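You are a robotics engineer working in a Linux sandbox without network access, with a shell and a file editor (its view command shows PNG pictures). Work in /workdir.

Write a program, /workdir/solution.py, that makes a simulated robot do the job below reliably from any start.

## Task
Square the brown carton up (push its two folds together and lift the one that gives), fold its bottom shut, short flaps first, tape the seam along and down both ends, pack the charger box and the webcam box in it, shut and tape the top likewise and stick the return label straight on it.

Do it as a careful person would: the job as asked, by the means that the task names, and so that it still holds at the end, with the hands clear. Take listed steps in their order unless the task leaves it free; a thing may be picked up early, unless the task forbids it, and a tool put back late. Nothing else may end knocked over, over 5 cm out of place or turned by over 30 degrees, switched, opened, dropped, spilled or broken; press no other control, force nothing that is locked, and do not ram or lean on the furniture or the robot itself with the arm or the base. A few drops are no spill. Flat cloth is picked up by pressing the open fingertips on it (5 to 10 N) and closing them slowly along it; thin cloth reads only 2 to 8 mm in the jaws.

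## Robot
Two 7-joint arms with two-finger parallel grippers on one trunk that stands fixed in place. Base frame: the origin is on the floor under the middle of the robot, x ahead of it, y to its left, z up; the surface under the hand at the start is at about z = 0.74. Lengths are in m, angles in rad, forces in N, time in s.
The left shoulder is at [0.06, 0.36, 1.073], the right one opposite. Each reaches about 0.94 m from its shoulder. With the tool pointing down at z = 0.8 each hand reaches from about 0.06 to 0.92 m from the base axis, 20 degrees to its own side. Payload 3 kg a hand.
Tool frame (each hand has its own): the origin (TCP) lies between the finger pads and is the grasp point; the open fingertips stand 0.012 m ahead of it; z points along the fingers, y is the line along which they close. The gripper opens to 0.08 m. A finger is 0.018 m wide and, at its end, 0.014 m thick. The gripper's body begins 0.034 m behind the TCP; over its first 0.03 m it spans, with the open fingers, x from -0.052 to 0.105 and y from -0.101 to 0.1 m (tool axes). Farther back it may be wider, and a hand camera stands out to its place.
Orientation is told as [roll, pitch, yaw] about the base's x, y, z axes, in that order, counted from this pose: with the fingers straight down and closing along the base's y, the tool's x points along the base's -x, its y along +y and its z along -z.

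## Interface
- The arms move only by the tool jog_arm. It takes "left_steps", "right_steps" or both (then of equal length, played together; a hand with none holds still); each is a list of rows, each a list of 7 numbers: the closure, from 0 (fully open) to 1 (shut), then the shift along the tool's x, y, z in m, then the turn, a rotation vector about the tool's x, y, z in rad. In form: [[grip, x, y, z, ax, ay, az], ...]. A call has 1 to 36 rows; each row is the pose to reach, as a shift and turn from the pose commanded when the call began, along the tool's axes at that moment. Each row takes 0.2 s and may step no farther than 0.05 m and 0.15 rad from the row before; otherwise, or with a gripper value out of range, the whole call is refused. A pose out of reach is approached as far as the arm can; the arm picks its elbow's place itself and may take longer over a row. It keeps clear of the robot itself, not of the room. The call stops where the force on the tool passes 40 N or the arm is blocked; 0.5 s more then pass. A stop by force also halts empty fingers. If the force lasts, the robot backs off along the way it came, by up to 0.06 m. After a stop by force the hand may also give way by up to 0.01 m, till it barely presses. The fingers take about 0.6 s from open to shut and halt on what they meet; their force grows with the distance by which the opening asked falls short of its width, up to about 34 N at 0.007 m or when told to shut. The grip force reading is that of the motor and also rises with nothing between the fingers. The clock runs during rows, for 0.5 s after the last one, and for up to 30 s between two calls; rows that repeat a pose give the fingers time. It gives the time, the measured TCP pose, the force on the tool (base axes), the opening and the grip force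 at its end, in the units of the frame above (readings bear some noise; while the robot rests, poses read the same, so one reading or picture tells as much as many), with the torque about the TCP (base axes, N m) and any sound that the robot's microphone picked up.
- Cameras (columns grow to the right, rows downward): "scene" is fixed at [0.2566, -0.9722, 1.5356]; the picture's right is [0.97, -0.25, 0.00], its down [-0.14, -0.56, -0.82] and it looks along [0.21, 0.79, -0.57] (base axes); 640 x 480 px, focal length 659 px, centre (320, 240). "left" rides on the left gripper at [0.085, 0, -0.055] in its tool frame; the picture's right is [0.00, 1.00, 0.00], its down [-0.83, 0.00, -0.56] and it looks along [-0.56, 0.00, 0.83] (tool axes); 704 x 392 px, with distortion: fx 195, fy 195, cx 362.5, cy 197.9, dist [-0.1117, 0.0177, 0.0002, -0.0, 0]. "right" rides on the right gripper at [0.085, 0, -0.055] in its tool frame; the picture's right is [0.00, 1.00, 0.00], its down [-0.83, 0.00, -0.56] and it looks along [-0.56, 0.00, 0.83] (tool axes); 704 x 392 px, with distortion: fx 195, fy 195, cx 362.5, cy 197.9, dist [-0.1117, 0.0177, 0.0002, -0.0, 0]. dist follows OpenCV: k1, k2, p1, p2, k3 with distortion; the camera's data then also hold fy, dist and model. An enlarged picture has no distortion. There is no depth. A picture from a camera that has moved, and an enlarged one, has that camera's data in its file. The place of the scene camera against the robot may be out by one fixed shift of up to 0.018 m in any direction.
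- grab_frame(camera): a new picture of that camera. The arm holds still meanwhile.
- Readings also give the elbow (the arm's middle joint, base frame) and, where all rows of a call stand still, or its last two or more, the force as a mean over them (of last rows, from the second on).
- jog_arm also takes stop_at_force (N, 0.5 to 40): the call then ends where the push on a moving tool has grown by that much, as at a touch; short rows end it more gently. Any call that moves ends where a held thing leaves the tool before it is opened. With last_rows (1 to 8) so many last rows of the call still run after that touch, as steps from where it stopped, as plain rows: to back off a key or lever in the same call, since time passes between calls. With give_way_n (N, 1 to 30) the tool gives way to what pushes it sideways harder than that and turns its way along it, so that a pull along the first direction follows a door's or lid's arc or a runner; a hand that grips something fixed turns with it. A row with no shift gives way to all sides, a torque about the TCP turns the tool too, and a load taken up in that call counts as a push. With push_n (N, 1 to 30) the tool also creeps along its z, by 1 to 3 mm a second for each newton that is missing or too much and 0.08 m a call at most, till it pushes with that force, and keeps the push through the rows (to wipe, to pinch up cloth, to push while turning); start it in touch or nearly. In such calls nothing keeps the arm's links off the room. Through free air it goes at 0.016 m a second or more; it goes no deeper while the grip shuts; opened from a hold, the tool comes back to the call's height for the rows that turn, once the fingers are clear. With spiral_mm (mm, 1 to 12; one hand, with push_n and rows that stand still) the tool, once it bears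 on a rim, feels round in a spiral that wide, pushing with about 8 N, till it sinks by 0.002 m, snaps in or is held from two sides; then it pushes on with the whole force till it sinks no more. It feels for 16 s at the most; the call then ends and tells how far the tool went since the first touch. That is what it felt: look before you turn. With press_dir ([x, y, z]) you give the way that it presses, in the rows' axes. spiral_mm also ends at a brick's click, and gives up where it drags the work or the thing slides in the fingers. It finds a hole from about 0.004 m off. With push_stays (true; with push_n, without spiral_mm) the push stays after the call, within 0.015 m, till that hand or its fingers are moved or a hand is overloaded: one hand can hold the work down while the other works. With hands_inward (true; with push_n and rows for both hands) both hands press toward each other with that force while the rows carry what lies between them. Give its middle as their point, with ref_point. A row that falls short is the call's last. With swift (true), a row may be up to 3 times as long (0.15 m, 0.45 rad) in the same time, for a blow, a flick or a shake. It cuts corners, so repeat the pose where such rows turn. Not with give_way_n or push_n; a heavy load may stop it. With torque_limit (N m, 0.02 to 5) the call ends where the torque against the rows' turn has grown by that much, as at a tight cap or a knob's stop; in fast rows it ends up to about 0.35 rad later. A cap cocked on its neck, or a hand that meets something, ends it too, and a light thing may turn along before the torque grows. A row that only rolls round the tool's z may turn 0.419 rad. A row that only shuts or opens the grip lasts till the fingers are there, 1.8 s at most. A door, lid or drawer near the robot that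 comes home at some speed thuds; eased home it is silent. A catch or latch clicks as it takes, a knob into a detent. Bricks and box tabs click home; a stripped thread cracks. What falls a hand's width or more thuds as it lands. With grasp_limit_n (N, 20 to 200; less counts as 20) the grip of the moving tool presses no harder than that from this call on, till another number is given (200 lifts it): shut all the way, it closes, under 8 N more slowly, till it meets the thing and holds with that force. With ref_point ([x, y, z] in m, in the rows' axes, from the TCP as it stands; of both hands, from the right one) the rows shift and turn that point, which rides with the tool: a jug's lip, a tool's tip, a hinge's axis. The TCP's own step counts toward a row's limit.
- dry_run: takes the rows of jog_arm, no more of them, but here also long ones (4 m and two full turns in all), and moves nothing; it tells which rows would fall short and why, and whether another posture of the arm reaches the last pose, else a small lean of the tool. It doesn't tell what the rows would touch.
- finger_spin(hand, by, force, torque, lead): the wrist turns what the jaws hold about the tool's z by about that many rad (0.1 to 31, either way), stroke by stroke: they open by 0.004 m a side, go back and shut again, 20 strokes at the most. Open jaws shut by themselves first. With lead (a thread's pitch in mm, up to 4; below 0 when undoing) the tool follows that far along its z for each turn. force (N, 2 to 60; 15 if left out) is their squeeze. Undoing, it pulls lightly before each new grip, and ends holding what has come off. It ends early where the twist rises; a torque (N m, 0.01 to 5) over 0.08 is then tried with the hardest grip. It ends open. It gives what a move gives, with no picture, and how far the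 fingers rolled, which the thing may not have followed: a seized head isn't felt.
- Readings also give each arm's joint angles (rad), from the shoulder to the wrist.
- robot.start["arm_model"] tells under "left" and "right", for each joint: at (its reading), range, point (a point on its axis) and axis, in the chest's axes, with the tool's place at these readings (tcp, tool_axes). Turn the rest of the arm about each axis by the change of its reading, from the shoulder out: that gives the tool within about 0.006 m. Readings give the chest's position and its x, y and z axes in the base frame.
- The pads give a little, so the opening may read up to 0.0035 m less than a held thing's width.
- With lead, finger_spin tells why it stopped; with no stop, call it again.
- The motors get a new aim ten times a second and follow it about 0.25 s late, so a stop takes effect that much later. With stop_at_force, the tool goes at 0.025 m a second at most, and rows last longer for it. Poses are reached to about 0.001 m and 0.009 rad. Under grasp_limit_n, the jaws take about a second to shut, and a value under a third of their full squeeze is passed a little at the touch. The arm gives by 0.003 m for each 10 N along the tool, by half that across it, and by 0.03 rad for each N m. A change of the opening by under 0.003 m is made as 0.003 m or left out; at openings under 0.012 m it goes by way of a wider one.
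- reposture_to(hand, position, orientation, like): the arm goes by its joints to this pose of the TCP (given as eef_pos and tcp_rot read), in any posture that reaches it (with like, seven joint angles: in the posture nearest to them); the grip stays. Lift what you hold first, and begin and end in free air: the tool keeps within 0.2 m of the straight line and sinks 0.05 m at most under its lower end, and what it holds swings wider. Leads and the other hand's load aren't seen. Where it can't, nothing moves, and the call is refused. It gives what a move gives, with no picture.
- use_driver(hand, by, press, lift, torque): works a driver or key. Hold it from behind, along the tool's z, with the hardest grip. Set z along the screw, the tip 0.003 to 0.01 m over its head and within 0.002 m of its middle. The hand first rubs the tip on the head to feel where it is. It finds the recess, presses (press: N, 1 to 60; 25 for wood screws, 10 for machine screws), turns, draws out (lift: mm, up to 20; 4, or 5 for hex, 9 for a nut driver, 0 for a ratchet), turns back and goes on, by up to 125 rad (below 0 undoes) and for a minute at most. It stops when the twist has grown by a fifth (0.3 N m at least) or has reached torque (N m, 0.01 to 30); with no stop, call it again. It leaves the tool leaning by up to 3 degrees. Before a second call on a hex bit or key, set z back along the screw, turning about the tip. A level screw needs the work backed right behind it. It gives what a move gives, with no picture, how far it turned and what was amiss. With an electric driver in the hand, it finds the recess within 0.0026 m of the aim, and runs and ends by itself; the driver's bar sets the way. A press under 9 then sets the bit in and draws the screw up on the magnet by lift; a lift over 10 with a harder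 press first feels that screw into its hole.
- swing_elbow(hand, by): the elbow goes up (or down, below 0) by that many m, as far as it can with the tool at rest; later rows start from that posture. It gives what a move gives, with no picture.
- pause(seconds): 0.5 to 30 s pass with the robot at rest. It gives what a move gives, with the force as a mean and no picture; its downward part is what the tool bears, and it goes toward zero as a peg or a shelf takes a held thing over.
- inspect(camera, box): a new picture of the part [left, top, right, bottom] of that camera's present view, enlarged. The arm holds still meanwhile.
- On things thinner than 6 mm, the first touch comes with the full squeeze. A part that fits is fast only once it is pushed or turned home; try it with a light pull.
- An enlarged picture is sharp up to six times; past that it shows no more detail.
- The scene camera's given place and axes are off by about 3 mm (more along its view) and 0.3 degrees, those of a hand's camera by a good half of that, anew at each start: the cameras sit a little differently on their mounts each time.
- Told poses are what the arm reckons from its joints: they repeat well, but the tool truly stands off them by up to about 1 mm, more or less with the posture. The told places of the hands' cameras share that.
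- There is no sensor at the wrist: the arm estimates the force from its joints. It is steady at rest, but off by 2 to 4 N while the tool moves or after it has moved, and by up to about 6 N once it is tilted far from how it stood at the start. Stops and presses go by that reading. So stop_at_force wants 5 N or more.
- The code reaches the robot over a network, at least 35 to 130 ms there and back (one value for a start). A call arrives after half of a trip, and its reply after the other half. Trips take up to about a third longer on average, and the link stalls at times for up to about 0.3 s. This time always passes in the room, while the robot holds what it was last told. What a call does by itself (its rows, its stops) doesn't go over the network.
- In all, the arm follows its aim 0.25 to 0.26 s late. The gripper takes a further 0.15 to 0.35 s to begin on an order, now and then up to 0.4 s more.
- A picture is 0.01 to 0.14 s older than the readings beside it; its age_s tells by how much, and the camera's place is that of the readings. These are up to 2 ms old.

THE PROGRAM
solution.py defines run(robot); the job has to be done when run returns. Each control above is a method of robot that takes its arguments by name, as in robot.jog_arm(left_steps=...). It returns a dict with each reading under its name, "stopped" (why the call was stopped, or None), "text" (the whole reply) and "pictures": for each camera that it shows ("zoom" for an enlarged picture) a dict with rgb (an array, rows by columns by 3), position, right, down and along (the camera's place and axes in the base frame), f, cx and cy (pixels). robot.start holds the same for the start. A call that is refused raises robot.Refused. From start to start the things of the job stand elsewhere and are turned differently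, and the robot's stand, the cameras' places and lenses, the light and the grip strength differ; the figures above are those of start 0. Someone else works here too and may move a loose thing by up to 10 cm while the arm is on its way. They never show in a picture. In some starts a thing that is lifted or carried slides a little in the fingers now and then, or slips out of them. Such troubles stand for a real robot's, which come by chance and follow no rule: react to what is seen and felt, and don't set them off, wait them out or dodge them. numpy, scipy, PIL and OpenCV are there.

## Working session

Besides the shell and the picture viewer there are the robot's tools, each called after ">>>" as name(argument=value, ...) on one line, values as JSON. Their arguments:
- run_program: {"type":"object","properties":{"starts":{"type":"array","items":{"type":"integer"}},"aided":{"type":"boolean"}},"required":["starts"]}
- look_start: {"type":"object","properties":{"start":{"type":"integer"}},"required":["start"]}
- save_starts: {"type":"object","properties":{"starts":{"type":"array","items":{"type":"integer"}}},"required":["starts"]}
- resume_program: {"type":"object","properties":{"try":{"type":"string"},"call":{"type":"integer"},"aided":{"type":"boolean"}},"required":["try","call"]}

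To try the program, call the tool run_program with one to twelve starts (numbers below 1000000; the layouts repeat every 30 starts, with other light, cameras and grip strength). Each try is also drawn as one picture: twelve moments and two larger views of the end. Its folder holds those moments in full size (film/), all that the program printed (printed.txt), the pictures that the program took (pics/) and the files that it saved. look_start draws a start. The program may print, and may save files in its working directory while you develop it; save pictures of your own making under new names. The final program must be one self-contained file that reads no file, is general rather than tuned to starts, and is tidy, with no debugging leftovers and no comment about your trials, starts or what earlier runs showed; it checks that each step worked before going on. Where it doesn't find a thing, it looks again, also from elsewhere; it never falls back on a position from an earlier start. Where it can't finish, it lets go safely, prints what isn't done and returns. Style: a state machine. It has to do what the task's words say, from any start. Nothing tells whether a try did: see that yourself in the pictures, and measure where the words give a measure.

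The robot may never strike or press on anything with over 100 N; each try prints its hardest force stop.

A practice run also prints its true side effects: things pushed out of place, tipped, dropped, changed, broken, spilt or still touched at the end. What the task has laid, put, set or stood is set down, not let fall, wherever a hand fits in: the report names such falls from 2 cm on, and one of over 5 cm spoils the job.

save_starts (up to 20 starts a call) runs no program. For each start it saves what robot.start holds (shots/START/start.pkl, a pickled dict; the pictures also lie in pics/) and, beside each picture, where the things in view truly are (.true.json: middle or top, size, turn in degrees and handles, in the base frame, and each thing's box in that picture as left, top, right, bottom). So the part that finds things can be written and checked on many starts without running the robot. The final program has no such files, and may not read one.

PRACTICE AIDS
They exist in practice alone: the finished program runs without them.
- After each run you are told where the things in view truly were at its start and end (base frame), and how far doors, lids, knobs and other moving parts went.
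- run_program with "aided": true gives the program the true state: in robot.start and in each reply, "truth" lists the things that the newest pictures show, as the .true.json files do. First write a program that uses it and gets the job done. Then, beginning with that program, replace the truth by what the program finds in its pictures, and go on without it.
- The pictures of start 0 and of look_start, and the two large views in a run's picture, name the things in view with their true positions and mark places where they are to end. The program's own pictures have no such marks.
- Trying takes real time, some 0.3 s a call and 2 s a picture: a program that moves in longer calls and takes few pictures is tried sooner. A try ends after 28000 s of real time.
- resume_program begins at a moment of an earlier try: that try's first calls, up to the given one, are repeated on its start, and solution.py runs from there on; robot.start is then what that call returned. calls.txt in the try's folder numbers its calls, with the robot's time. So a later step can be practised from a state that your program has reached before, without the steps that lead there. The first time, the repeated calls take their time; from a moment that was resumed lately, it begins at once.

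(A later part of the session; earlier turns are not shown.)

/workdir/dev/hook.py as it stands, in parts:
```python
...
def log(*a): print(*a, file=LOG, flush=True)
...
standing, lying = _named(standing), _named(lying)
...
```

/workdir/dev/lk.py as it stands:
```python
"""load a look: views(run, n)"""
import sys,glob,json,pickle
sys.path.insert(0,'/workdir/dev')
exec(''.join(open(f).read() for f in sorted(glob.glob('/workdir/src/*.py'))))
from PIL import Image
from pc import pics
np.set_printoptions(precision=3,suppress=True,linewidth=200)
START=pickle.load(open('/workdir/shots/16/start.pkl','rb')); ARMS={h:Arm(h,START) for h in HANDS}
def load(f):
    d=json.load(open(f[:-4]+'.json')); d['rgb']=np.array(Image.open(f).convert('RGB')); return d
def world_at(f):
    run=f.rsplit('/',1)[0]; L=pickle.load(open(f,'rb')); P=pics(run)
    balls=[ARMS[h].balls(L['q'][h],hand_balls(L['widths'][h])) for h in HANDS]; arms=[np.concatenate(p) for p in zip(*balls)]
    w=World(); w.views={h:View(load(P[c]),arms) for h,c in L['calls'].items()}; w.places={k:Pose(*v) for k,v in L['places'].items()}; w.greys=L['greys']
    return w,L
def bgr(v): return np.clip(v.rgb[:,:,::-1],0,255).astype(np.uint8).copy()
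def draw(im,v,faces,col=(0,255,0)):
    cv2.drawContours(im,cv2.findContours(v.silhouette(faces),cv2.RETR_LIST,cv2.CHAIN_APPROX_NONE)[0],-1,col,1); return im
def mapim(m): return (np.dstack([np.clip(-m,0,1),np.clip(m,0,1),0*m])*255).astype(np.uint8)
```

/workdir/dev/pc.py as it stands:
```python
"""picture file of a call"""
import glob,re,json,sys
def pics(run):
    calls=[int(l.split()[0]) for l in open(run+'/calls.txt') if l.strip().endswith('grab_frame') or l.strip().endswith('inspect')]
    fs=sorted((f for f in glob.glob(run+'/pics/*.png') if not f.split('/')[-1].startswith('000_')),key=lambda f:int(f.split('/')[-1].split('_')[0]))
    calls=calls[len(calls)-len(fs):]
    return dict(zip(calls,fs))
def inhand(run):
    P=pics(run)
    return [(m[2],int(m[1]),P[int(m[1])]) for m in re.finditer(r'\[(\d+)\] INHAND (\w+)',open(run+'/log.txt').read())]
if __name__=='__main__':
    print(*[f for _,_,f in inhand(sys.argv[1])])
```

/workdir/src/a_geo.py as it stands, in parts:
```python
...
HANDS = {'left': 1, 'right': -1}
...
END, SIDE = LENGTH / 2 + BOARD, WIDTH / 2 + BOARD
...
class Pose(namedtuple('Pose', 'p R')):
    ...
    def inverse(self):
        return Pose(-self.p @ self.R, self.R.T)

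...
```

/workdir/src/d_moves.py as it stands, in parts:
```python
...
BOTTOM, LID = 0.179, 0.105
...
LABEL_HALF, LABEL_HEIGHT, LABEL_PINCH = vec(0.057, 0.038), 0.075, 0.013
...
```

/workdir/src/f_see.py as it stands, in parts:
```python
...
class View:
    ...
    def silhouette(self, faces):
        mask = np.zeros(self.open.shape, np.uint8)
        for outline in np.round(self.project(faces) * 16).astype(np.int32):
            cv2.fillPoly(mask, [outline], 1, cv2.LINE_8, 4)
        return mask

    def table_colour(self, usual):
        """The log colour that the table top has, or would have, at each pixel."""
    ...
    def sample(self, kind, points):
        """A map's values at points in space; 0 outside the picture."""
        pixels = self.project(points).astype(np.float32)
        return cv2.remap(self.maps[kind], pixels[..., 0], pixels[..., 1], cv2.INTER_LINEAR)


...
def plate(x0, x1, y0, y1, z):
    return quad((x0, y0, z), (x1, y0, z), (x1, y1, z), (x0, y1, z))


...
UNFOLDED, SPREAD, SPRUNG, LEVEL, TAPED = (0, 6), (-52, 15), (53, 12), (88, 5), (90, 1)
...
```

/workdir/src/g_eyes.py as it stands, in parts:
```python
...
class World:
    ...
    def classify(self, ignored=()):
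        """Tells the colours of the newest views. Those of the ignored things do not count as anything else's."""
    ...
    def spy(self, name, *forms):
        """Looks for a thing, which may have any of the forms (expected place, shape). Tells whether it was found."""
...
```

```bash
cd /workdir; grep -v "rep \(left\|right\)" runs/065_start33/log.txt | cut -c1-150 | sed -n 8,75p; cat /tmp/off1.txt
```

```text
  [62] spy tape gun m=0.94 [ 0.414 -0.398] 2.4 ex=[] moved [1. 0.] -0.1
  [62] spy label m=1.04 [0.653 0.235] 0.1 ex=[] moved [ 1. -0.] 0.1
  [62] spy charger box m=1.07 [0.373 0.226] 148.0 ex=[] moved [-1.  1.] 1.2
  [62] spy webcam box m=1.05 [0.535 0.266] 147.5 ex=[] moved [-1. -1.] 1.9
[62] TROUBLE <run_path>.Trouble: the walls stand at 9 degrees
  [63] jog LR FL[0.4, -0.1, -0.2] FR[-2.0, 0.3, -2.1] w 0.0324 0.0324  
[63] == flatten t=115.6
  plan 0 0.91 right joint limit
  route 1.00 ['left', 'right']
  [70] jog R FL[-0.1, -0.9, 0.8] FR[-1.8, 1.2, -0.5] w 0.0324 0.0324  
  [71] jog R FL[-0.1, -1.0, 0.8] FR[-1.8, 1.1, -0.5] w 0.0324 0.0324  
  [73] truth mid None front None bbf=0 btf=0 bw=170 fbf=0 ftf=0 lbf=0 ltf=0 lw=10 rbf=-0 rtf=-0 rw=10
  [73] spy carton m=1.13 [0.522 0.031] -11.3 ex=[10.] moved [-5.  3.] 0.3
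  [74] jog R FL[0.0, -0.9, 0.8] FR[-0.2, -0.2, -0.1] w 0.0324 0.0324  
  [75] jog R FL[-0.2, -0.8, 1.5] FR[-0.6, 2.0, 2.3] w 0.0324 0.0324  stopped in row 13 (right hand): the force on the tool changed by as much as was a
  [76] pau  FL[-0.2, -0.7, 1.5] FR[-0.8, 2.2, 2.0] w 0.0324 0.0324  
  [77] jog R FL[-0.1, -0.7, 1.3] FR[-1.1, 1.3, -2.3] w 0.0324 0.0324  
[77] == make_room t=150.8
  place[squaring_place] 0.53 (array([ 0.508, -0.042]), -11) 0.5s
  place[working_place] 0.62 (array([ 0.421, -0.125]), -24) 4.4s
[77] == square t=150.8
  plan 0 0.53 left ('label', 0)
  route 1.00 ['left', 'right']
  [82] jog LR FL[1.0, -0.3, -0.3] FR[-2.0, 0.5, 0.0] w 0.0324 0.0324  
  [83] jog LR FL[1.0, -0.1, -0.3] FR[-2.0, 0.6, 0.0] w 0.0324 0.0324  
  [85] truth mid [ 0.507 -0.046  0.747] front ([0.522, 0.027, 0.742], -101.0, 0) bbf=0 btf=0 bw=178 lbf=0 ltf=0 lw=2 rbf=0 rtf=0 rw=2
  [86] spy carton m=1.01 [ 0.508 -0.047] -11.3 ex=[] moved [ 1. -5.] -0.0
  [87] jog LR FL[-1.0, 0.6, 1.4] FR[-1.5, 1.3, 0.8] w 0.0324 0.0324  
  [88] jog LR FL[-0.7, 0.7, 1.5] FR[-1.7, -0.3, 0.9] w 0.0324 0.0324  
  [89] jog LR FL[0.9, 6.4, 2.0] FR[-2.4, -4.3, -1.5] w 0.0324 0.0324  
  [90] jog LR FL[0.8, 7.5, 2.2] FR[-2.4, -5.9, -1.6] w 0.0324 0.0324  
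  [91] jog LR FL[1.6, 9.4, 2.4] FR[-3.2, -8.0, -1.6] w 0.0324 0.0324  
  [92] jog LR FL[1.9, 11.7, 2.9] FR[-3.3, -10.5, -0.8] w 0.0324 0.0324  
  [93] jog LR FL[1.8, 14.6, 3.0] FR[-4.0, -12.6, -0.6] w 0.0324 0.0324  
  [94] jog LR FL[2.3, 16.4, 3.1] FR[-4.7, -14.7, -0.6] w 0.0324 0.0324  
  [95] jog LR FL[3.3, 18.3, 3.1] FR[-4.6, -17.4, -0.5] w 0.0324 0.0324  
  [96] jog LR FL[2.7, 21.1, 3.3] FR[-5.5, -19.5, -0.2] w 0.0324 0.0324  
  [97] jog LR FL[3.2, 23.0, 3.8] FR[-5.8, -22.0, -0.5] w 0.0324 0.0324  
  [98] jog LR FL[4.1, 24.6, 3.9] FR[-5.8, -24.7, -0.5] w 0.0324 0.0324  
  [99] jog LR FL[1.8, 6.7, 3.7] FR[-2.1, -5.1, -1.5] w 0.0324 0.0324  
  [100] jog LR FL[1.2, 3.7, 0.9] FR[-1.8, -2.5, -1.5] w 0.0324 0.0324  
  [101] pau  FL[1.2, 1.5, -0.6] FR[-2.1, -2.1, 0.3] w 0.0324 0.0324  
  [102] jog LR FL[1.5, 5.6, 1.9] FR[-4.7, -3.1, 14.8] w 0.0324 0.0324  
  [103] jog L FL[0.4, -1.6, 0.9] FR[-3.0, 0.5, 13.6] w 0.0324 0.0324  
  [104] jog LR FL[0.3, -0.5, 0.3] FR[-1.8, 1.3, -0.9] w 0.0324 0.0324  
[104] == check_square t=219.4
  plan 0 0.98 right joint limit
  route 1.00 ['left', 'right']
  [113] jog LR FL[1.1, 1.2, 0.8] FR[-1.6, 2.1, -1.7] w 0.0324 0.0324  
  [115] truth mid [ 0.503 -0.07   0.818] front ([0.505, -0.06, 0.742], -101.0, 0) bbf=0 btf=0 bw=98 lbf=0 ltf=0 lw=82 rbf=0 rtf=0 rw=82
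  [116] spy carton m=0.94 [ 0.508 -0.06 ] -11.2 ex=[81.] moved [ 3. 16.] 0.1
  [116] spy tape gun m=0.94 [ 0.414 -0.398] 2.1 ex=[] moved [0. 0.] -0.3
  [116] spy label m=1.04 [0.653 0.235] -0.5 ex=[] moved [0. 0.] -0.6
  [116] spy charger box m=1.07 [0.371 0.226] 147.2 ex=[] moved [2. 0.] -0.8
  [116] spy webcam box m=1.05 [0.535 0.265] 147.2 ex=[] moved [0. 1.] -0.4
[116] == stand_up t=232.5
  route 1.00 ['left', 'right']
 8 T0.57,-0.18,0 52s ma>0.54,-0.18,-1 st>0.46,-0.14,0 ca>0.40,-0.15,-16 tu>0.46,-0.14,0 ca>0.40,-0.22,-16 DRAWweb0.00,0.02,0
 9 T0.52,-0.13,-0 59s st>0.48,-0.13,-0 ca>0.39,-0.18,-16 tu>0.41,-0.13,-0 ca>0.39,-0.21,-8 DRAWweb-0.00,0.03,-0
11 T0.52,-0.19,1 47s ma>0.47,-0.17,-5 st>0.45,-0.19,1 ca>0.39,-0.17,-23 tu>0.41,-0.15,1 ca>0.39,-0.24,-15 DRAWweb0.02,-0.03,0 check_tape=0.37(right joint li) check_label=0.37(right joint li)
14 T0.57,-0.18,1 61s st>0.42,-0.10,1 ca>0.42,-0.15,-23 tu>0.46,-0.10,1 ca>0.44,-0.22,-15 DRAWweb-0.00,0.05,-0
```

```bash
cd /workdir; for r in 051_start32 051_start35 051_start47 064_start33 064_start34 064_start35 064_start47; do echo $r $(grep -o "lw=[0-9]*\|rw=[0-9]*" runs/$r/log.txt | cut -c4- | uniq | tr '\n' ' '); done; grep -h "spy carton" runs/0[56]*/log.txt | grep "ex=\[[0-9]*\.\]" | awk '{print $0}' | grep -o "ex=\[[0-9]*\.\]" | sort | uniq -c; cat /tmp/off1.txt
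```

```text
051_start32 2 91 90 87 88
051_start35 2 92 90 88 87 88
051_start47 2 92 90 87 88
064_start33 2 82 88 90 87 88
064_start34 2 91 90 87 88 87
064_start35 2 92 89 90 88
064_start47 2
      1 ex=[10.]
      1 ex=[12.]
      1 ex=[178.]
      3 ex=[179.]
      1 ex=[180.]
      1 ex=[7.]
      1 ex=[8.]
      2 ex=[80.]
      1 ex=[81.]
      3 ex=[82.]
      1 ex=[83.]
      1 ex=[84.]
      1 ex=[85.]
      1 ex=[89.]
      5 ex=[9.]
      3 ex=[90.]
      6 ex=[91.]
      1 ex=[92.]
      1 ex=[95.]
 8 T0.57,-0.18,0 52s ma>0.54,-0.18,-1 st>0.46,-0.14,0 ca>0.40,-0.15,-16 tu>0.46,-0.14,0 ca>0.40,-0.22,-16 DRAWweb0.00,0.02,0
 9 T0.52,-0.13,-0 59s st>0.48,-0.13,-0 ca>0.39,-0.18,-16 tu>0.41,-0.13,-0 ca>0.39,-0.21,-8 DRAWweb-0.00,0.03,-0
11 T0.52,-0.19,1 47s ma>0.47,-0.17,-5 st>0.45,-0.19,1 ca>0.39,-0.17,-23 tu>0.41,-0.15,1 ca>0.39,-0.24,-15 DRAWweb0.02,-0.03,0 check_tape=0.37(right joint li) check_label=0.37(right joint li)
14 T0.57,-0.18,1 61s st>0.42,-0.10,1 ca>0.42,-0.15,-23 tu>0.46,-0.10,1 ca>0.44,-0.22,-15 DRAWweb-0.00,0.05,-0
15 T0.52,-0.15,-2 50s ma>0.39,-0.16,17 ca>0.39,-0.15,-18 tu>0.41,-0.14,-1 ca>0.37,-0.12,-10 DRAWweb-0.00,0.02,-0 check_tape=0.34(right joint li) check_label=0.34(right joint li)
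```

```bash
cd /workdir; for r in 051_start32 051_start35 051_start47 064_start33 064_start34 064_start35; do python - <<E
import pickle,glob
print('$r',[ (f[-7:-4],pickle.load(open(f,'rb'))['state']) for f in sorted(glob.glob('runs/$r/look_*.pkl')) if pickle.load(open(f,'rb'))['state'] in ('check_tape','stow_box','take_label','check_label','stick_label')])
E
done
cat > /tmp/t1.py <<'E'
exec(open('/workdir/dev/lk.py').read())
rows=[]
for f in sys.argv[1:]:
    w,L=world_at(f); w.classify()
    rows.append(np.hstack([bgr(v) for v in w.views.values()]))
cv2.imwrite('/tmp/a.png',np.vstack(rows))
E
```

```text
051_start32 [('253', 'check_tape'), ('333', 'stow_box'), ('369', 'stow_box'), ('516', 'check_tape'), ('529', 'take_label'), ('535', 'take_label'), ('549', 'stick_label'), ('575', 'check_label')]
051_start35 [('334', 'check_tape'), ('450', 'stow_box'), ('472', 'stow_box'), ('616', 'check_tape'), ('631', 'take_label'), ('637', 'take_label'), ('651', 'stick_label'), ('675', 'check_label')]
051_start47 [('273', 'check_tape'), ('373', 'stow_box'), ('392', 'stow_box'), ('526', 'check_tape'), ('539', 'take_label'), ('545', 'take_label'), ('560', 'stick_label'), ('586', 'check_label')]
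064_start33 [('296', 'check_tape')]
064_start34 [('290', 'check_tape')]
064_start35 [('290', 'check_tape')]
```

```bash
cd /workdir; python /tmp/t1.py runs/064_start33/look_296.pkl runs/051_start35/look_334.pkl runs/051_start47/look_526.pkl runs/051_start32/look_516.pkl
```

```text
(no output)
```

View /tmp/a.png

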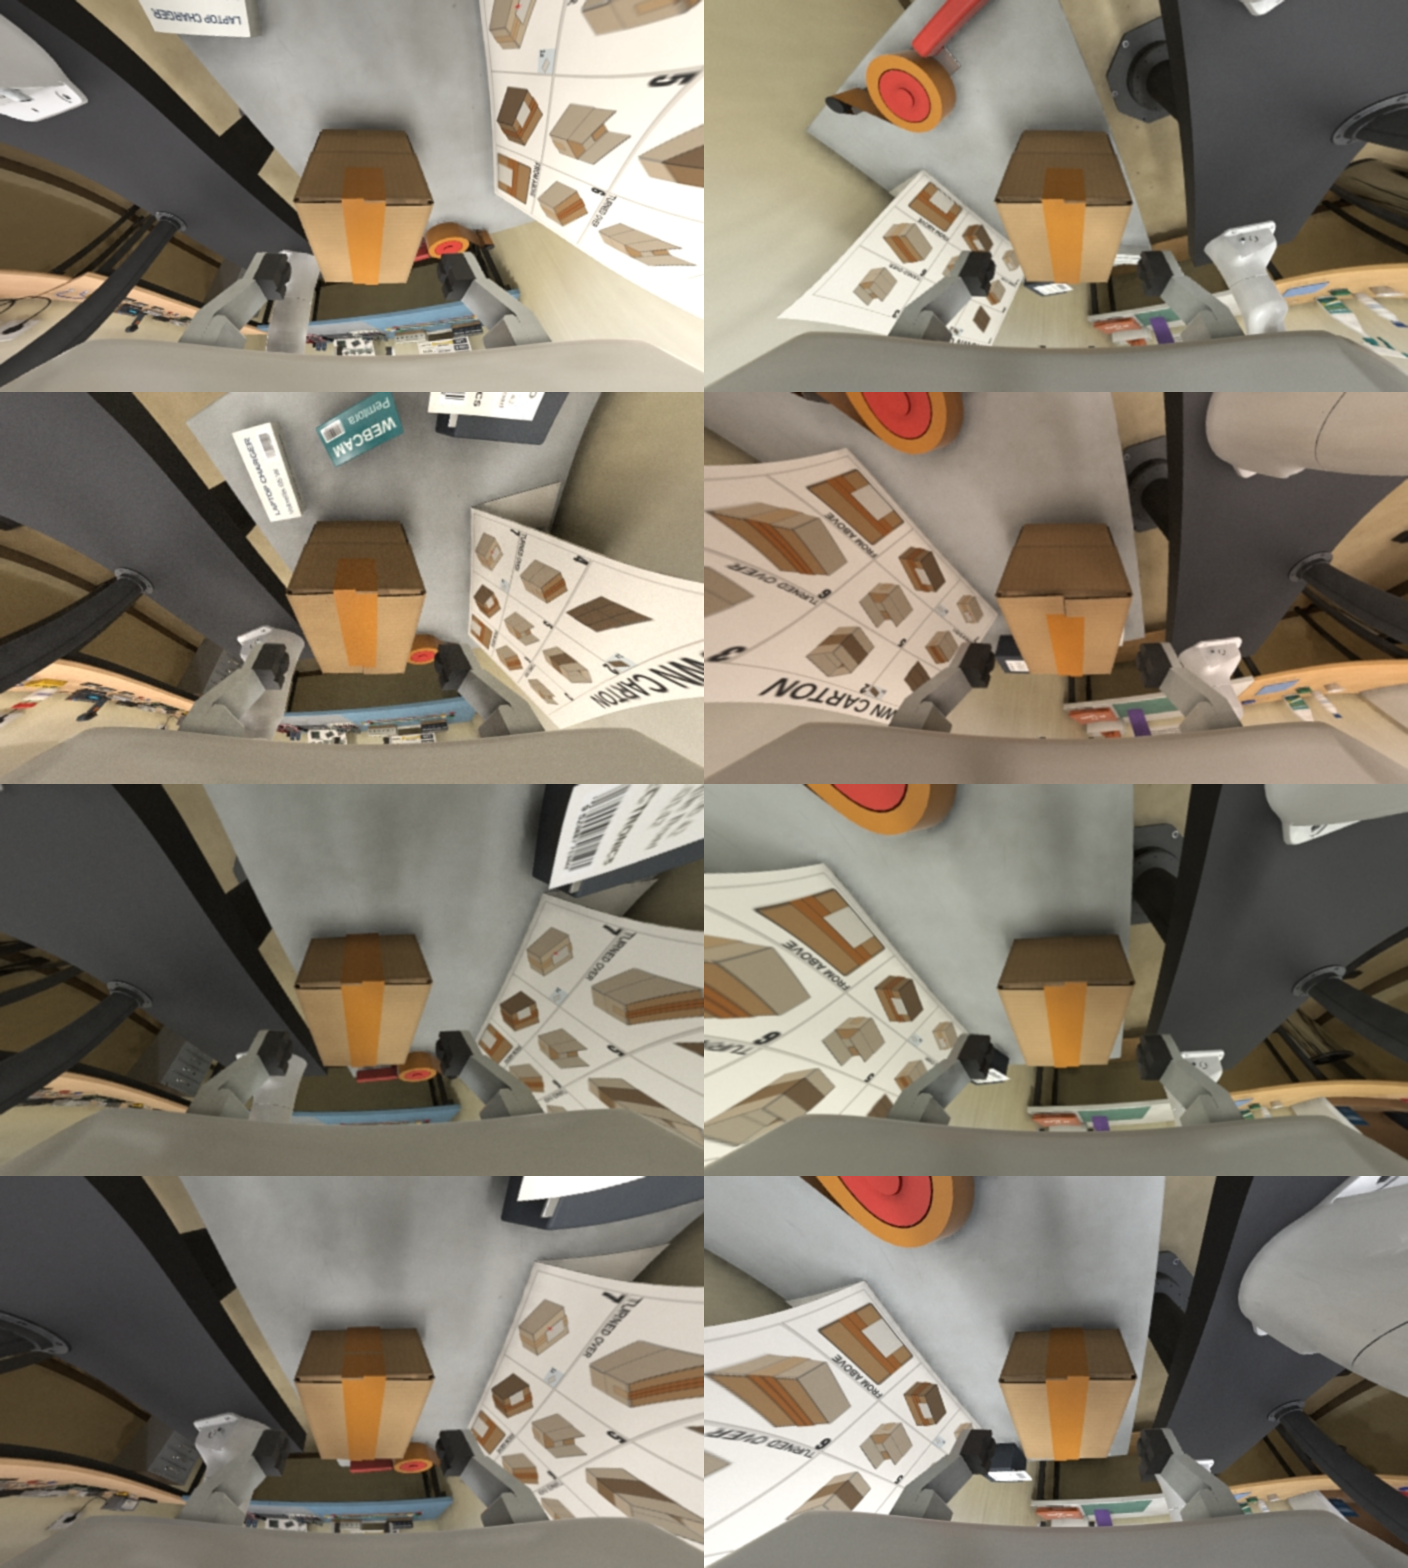

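```bash
cd /workdir; cat > /tmp/t2.py <<'E'
exec(open('/workdir/dev/lk.py').read())
for f in sys.argv[1:]:
    w,L=world_at(f); up=L['upright']; top=LID if up else BOTTOM
    w.shapes['carton']=standing(up,TAPED,TAPED); old=w.places['carton']; ok=w.spy('carton'); pl=w.places['carton']
    print(f[5:],ok,np.round((old.inverse()@pl.p)*1e3))
    for h,v in w.views.items():
        s=HANDS[h]; lg=np.log(v.rgb); v.maps['w']=(1.45*(lg[...,0]-lg[...,1])-2.15*(lg[...,2]-lg[...,1])).astype(np.float32)
        way=[(y,top) for y in np.arange(0.0,0.105,0.02)]+[(END,top-d) for d in (0.01,0.02,0.03,0.04,0.05,0.06)]
        pts=np.array([[(x,s*y,z) for x in (-0.055,-0.045,-0.008,0,0.008,0.045,0.055)] for y,z in way])
        val=v.sample('w',pl@pts)
        print('  ',h,np.round(np.median(val[:,2:5],1)-np.median(val[:,[0,1,5,6]],1),2))
E
python /tmp/t2.py runs/064_start33/look_296.pkl runs/064_start3[45]/look_290.pkl runs/051_start35/look_{334,616}.pkl runs/051_start47/look_{273,526}.pkl runs/051_start32/look_{253,516}.pkl; cat /tmp/off1.txt | tail -3
```

```text
064_start33/look_296.pkl True [1. 1. 0.]
   left [1.31 1.32 1.36 1.34 1.28 1.25 0.97 0.93 0.96 0.84 0.88 0.61]
   right [1.29 1.34 1.4  1.4  1.39 1.34 1.26 1.12 1.24 1.11 1.17 0.83]
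064_start34/look_290.pkl True [1. 2. 0.]
   left [1.31 1.34 1.33 1.31 1.25 1.17 1.33 1.07 0.97 0.98 0.93 1.  ]
   right [1.31 1.39 1.44 1.41 1.37 1.34 1.47 1.2  1.26 1.2  1.18 1.08]
064_start35/look_290.pkl True [1. 1. 0.]
   left [1.31 1.31 1.32 1.31 1.27 1.24 1.33 1.14 1.19 1.04 1.2  0.48]
   right [1.37 1.39 1.41 1.38 1.34 1.38 1.32 1.21 1.25 1.1  1.22 0.39]
051_start35/look_334.pkl True [-3.  3.  0.]
   left [1.2  1.36 1.26 1.32 1.2  1.05 1.1  0.93 1.04 0.91 0.94 0.54]
   right [ 1.42  1.45  1.52  1.44  0.31  0.01  0.02 -0.03 -0.03  0.01  0.02  0.02]
051_start35/look_616.pkl True [1. 2. 0.]
   left [1.29 1.33 1.39 1.43 1.35 1.39 0.92 0.96 0.99 0.92 0.94 0.84]
   right [1.37 1.4  1.38 1.34 1.3  1.28 1.36 1.26 1.4  1.27 1.32 0.6 ]
051_start47/look_273.pkl True [1. 2. 0.]
   left [1.41 1.44 1.43 1.41 1.35 1.26 1.24 0.96 1.02 0.98 0.97 0.81]
   right [ 1.28  1.29  1.35  1.34  1.33  1.28 -0.02 -0.02  0.01 -0.01 -0.03 -0.02]
051_start47/look_526.pkl True [-2.  2.  0.]
   left [1.45 1.46 1.47 1.43 1.47 1.37 0.91 0.88 0.89 0.79 0.84 0.79]
   right [ 1.52  1.53  1.48  1.43  1.36  1.28  0.03 -0.02  0.01 -0.02  0.    0.03]
051_start32/look_253.pkl True [1. 1. 0.]
   left [1.37 1.41 1.37 1.31 1.24 1.16 1.16 1.04 1.18 0.95 0.97 0.59]
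   right [1.33 1.35 1.38 1.4  1.34 1.35 1.18 1.17 1.11 1.03 1.12 0.35]
051_start32/look_516.pkl True [0. 1. 0.]
   left [1.35 1.44 1.48 1.48 1.46 1.42 1.05 0.91 0.92 0.45 0.81 0.84]
   right [1.42 1.39 1.36 1.32 1.26 1.24 1.06 1.07 1.03 1.04 1.01 1.09]
14 T0.57,-0.18,1 61s st>0.42,-0.10,1 ca>0.42,-0.15,-23 tu>0.46,-0.10,1 ca>0.44,-0.22,-15 DRAWweb-0.00,0.05,-0
15 T0.52,-0.15,-2 50s ma>0.39,-0.16,17 ca>0.39,-0.15,-18 tu>0.41,-0.14,-1 ca>0.37,-0.12,-10 DRAWweb-0.00,0.02,-0 check_tape=0.34(right joint li) check_label=0.34(right joint li)
20 T0.52,-0.18,0 62s ma>0.40,-0.15,11 ca>0.39,-0.15,-24 tu>0.37,-0.14,0 ca>0.39,-0.22,-16 DRAWweb0.02,0.00,-0 check_tape=0.35(right joint li) check_label=0.35(right joint li)
```

```bash
cd /workdir; cat > /tmp/t3.py <<'E'
exec(open('/workdir/dev/lk.py').read())
ims=[]
for f in sys.argv[1:]:
    w,L=world_at(f); w.classify(); ims.append(bgr(w.views['left']))
cv2.imwrite('/tmp/a.png',np.vstack([np.hstack(ims[i:i+2]) for i in range(0,len(ims),2)]))
E
python /tmp/t3.py runs/051_start32/look_{333,369}.pkl runs/051_start35/look_{450,472}.pkl runs/051_start47/look_{373,392}.pkl
```

```text
(no output)
```

View /tmp/a.png

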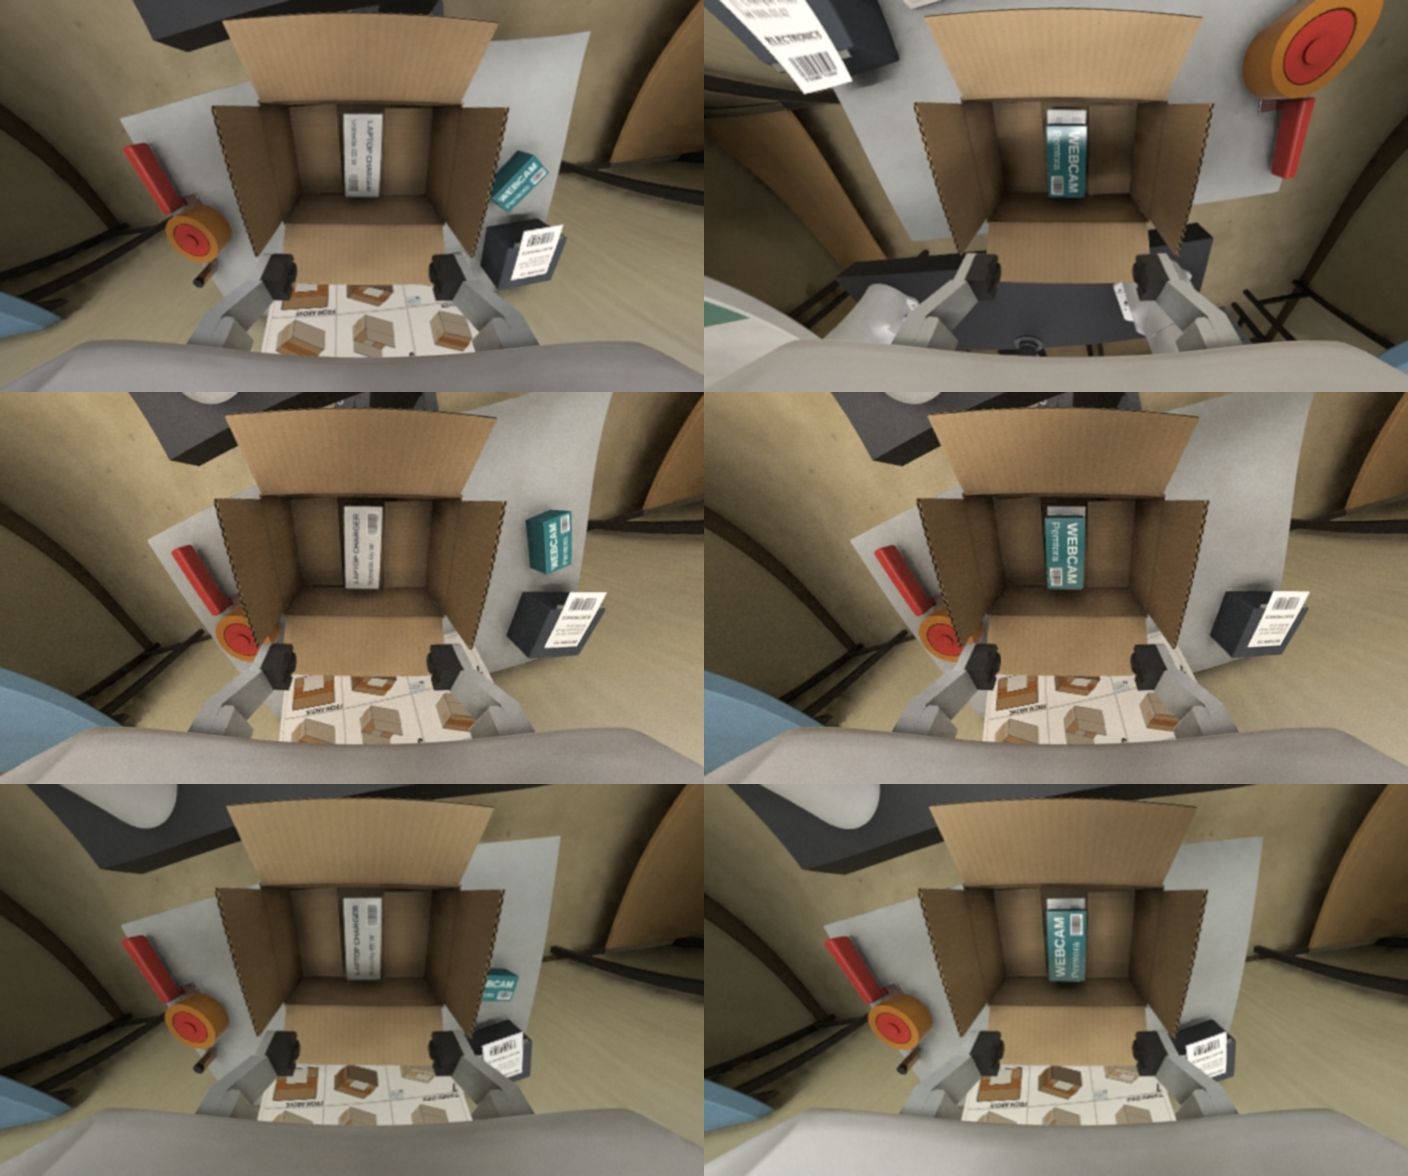

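```bash
cd /workdir; grep -H "moved" runs/04[7-9]*/printed.txt runs/05*/printed.txt runs/06*/printed.txt | grep -v check_square | cut -c6-120 | head -30; python /tmp/t3.py runs/051_start32/look_{529,535}.pkl runs/051_start47/look_{545,560}.pkl runs/051_start35/look_{637,675}.pkl  runs/051_start32/look_575.pkl runs/051_start47/look_586.pkl; tail -2 /tmp/off1.txt
```

```text
051_start34/printed.txt:@ 213 222 tape carton moved [  0. -20.] 0.99
051_start34/printed.txt:tape: the carton has been moved
051_start34/printed.txt:tape: the carton has been moved
052_start16/printed.txt:0.95 [ 0.048 -0.085  1.13 ] elbow [-0.201  0.339  1.268] wrist [-0.005  0.004  1.33 ] it fo
052_start16/printed.txt:0.95 [ 0.222 -0.092  1.027] elbow [-0.184  0.174  1.185] wrist [ 0.135 -0.051  1.231] it fo
052_start16/printed.txt:1.0 [ 0.222 -0.157  0.917] elbow [-0.124  0.149  1.241] wrist [ 0.148 -0.11   1.124] it fou
052_start16/printed.txt:1.0 [0.355 0.085 0.987] elbow [-0.148  0.118  1.142] wrist [0.23  0.014 1.161] it found no 
052_start16/printed.txt:0.8 [0.088 0.09  1.116] elbow [-0.234  0.371  1.214] wrist [-0.031  0.047  1.303] it found 
061_start34/printed.txt:moved 310 316 0.0219 c[92 18 20] h[ 0 0 36]
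061_start34/printed.txt:moved 337 318 0.0219 c[91 18 21] h[-1 1 35]
061_start34/printed.txt:moved 373 316 0.0219 c[92 18 20] h[-1 -0 35]
061_start34/printed.txt:moved 400 316 0.0219 c[91 17 20] h[-0 -0 35]
063_start34/printed.txt:318 put_gun_back tape gun moved [-33. -26.] 0.7
063_start34/printed.txt:324 put_gun_back tape gun moved [  9. -27.] 0.77
064_start33/printed.txt:tape: the carton has been moved
24 T0.53,-0.12,-1 75s make_room=0.35(other arm) ma>0.46,-0.12,-3 st>0.49,-0.12,-1 ca>0.39,-0.16,-17 tu>0.46,-0.07,-1 ca>0.37,-0.05,-1 DRAWweb-0.02,0.00,0
28 T0.52,-0.18,0 66s ca>0.39,-0.15,-24 tu>0.41,-0.18,0 ca>0.39,-0.22,-16 DRAWweb-0.00,0.03,0 check_tape=0.35(right joint li) check_label=0.35(right joint li)
```

View /tmp/a.png

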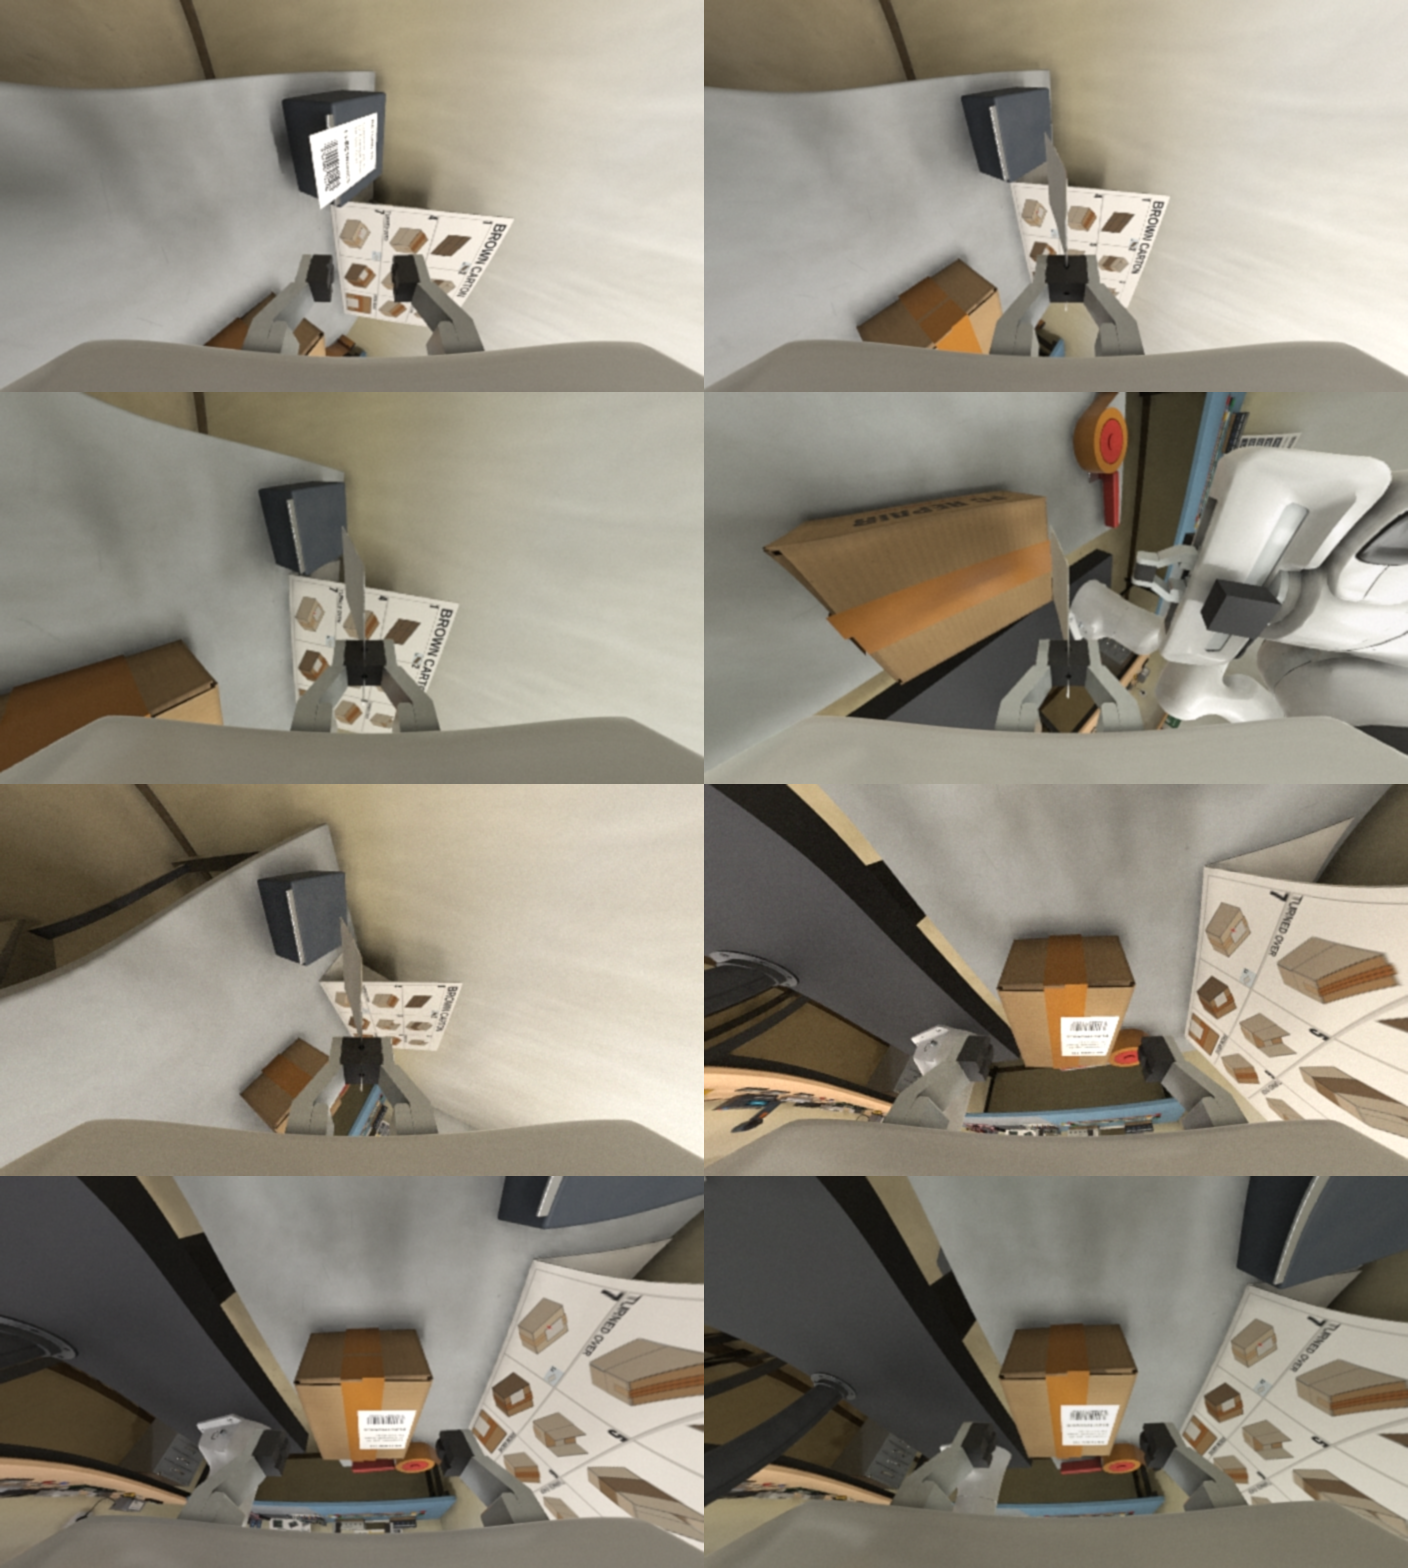

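```bash
cd /workdir; cat > /tmp/t4.py <<'E'
exec(open('/workdir/dev/lk.py').read())
for f in sys.argv[1:]:
    w,L=world_at(f); w.classify(); v=w.views['left']; ref,_=v.table_colour(w.greys['left']); d=np.log(v.rgb)-ref
    if L['state']=='stow_box':
        for nm,face in (('box',plate(-.05,.05,-.02,.02,.043)),('floor',plate(-.05,.05,.05,.08,.007))):
            m=v.silhouette(w.places['carton']@face)>0; e=d[m]
            print(f[5:],nm,np.round(np.percentile(np.c_[e[:,1],e[:,0]-e[:,1],e[:,2]-e[:,1]],(20,50,80),axis=0).T.ravel(),2),'card',np.round((v.maps['card'][m]<0).mean(),2),'teal',np.round((v.maps['teal'][m]>0).mean(),2))
    else:
        m=v.silhouette(w.places['label']@plate(-.05,.05,-.03,.03,LABEL_HEIGHT))>0
        print(f[5:],'white on feeder',(v.maps['white'][m]>0).mean())
E
python /tmp/t4.py runs/051_start32/look_{333,369,529,535}.pkl runs/051_start35/look_{450,472,631,637}.pkl runs/051_start47/look_{373,392,539,545}.pkl
```

```text
051_start32/look_333.pkl box [-0.15  0.05  0.12 -0.01  0.01  0.01 -0.01 -0.    0.02] card 1.0 teal 0.0
051_start32/look_333.pkl floor [-0.69 -0.61 -0.56  0.18  0.19  0.19 -0.28 -0.27 -0.26] card 0.0 teal 0.0
051_start32/look_369.pkl box [-0.73 -0.38  0.04 -0.54 -0.19 -0.08  0.01  0.02  0.04] card 1.0 teal 0.52
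051_start32/look_369.pkl floor [-0.97 -0.87 -0.58  0.19  0.2   0.21 -0.31 -0.29 -0.26] card 0.0 teal 0.0
051_start32/look_529.pkl white on feeder 0.8554434030281183
051_start32/look_535.pkl white on feeder 0.007588532883642495
051_start35/look_450.pkl box [-0.13  0.07  0.15  0.    0.01  0.02 -0.01 -0.    0.01] card 1.0 teal 0.0
051_start35/look_450.pkl floor [-0.67 -0.6  -0.55  0.19  0.2   0.21 -0.29 -0.28 -0.26] card 0.0 teal 0.0
051_start35/look_472.pkl box [-0.27 -0.12  0.17 -0.49 -0.3  -0.14  0.02  0.04  0.06] card 1.0 teal 0.74
051_start35/look_472.pkl floor [-0.7  -0.62 -0.55  0.19  0.2   0.21 -0.29 -0.27 -0.26] card 0.0 teal 0.0
051_start35/look_631.pkl white on feeder 0.839626033800791
051_start35/look_637.pkl white on feeder 0.00975816716164616
051_start47/look_373.pkl box [-0.19  0.03  0.14 -0.    0.    0.01 -0.01 -0.    0.02] card 1.0 teal 0.0
051_start47/look_373.pkl floor [-0.69 -0.6  -0.53  0.18  0.19  0.2  -0.28 -0.27 -0.26] card 0.0 teal 0.0
051_start47/look_392.pkl box [-0.29 -0.09  0.12 -0.41 -0.24 -0.1   0.02  0.03  0.06] card 1.0 teal 0.64
051_start47/look_392.pkl floor [-0.62 -0.53 -0.43  0.18  0.18  0.19 -0.28 -0.26 -0.25] card 0.0 teal 0.0
051_start47/look_539.pkl white on feeder 0.8838568298027758
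051_start47/look_545.pkl white on feeder 0.0038560411311053984
```

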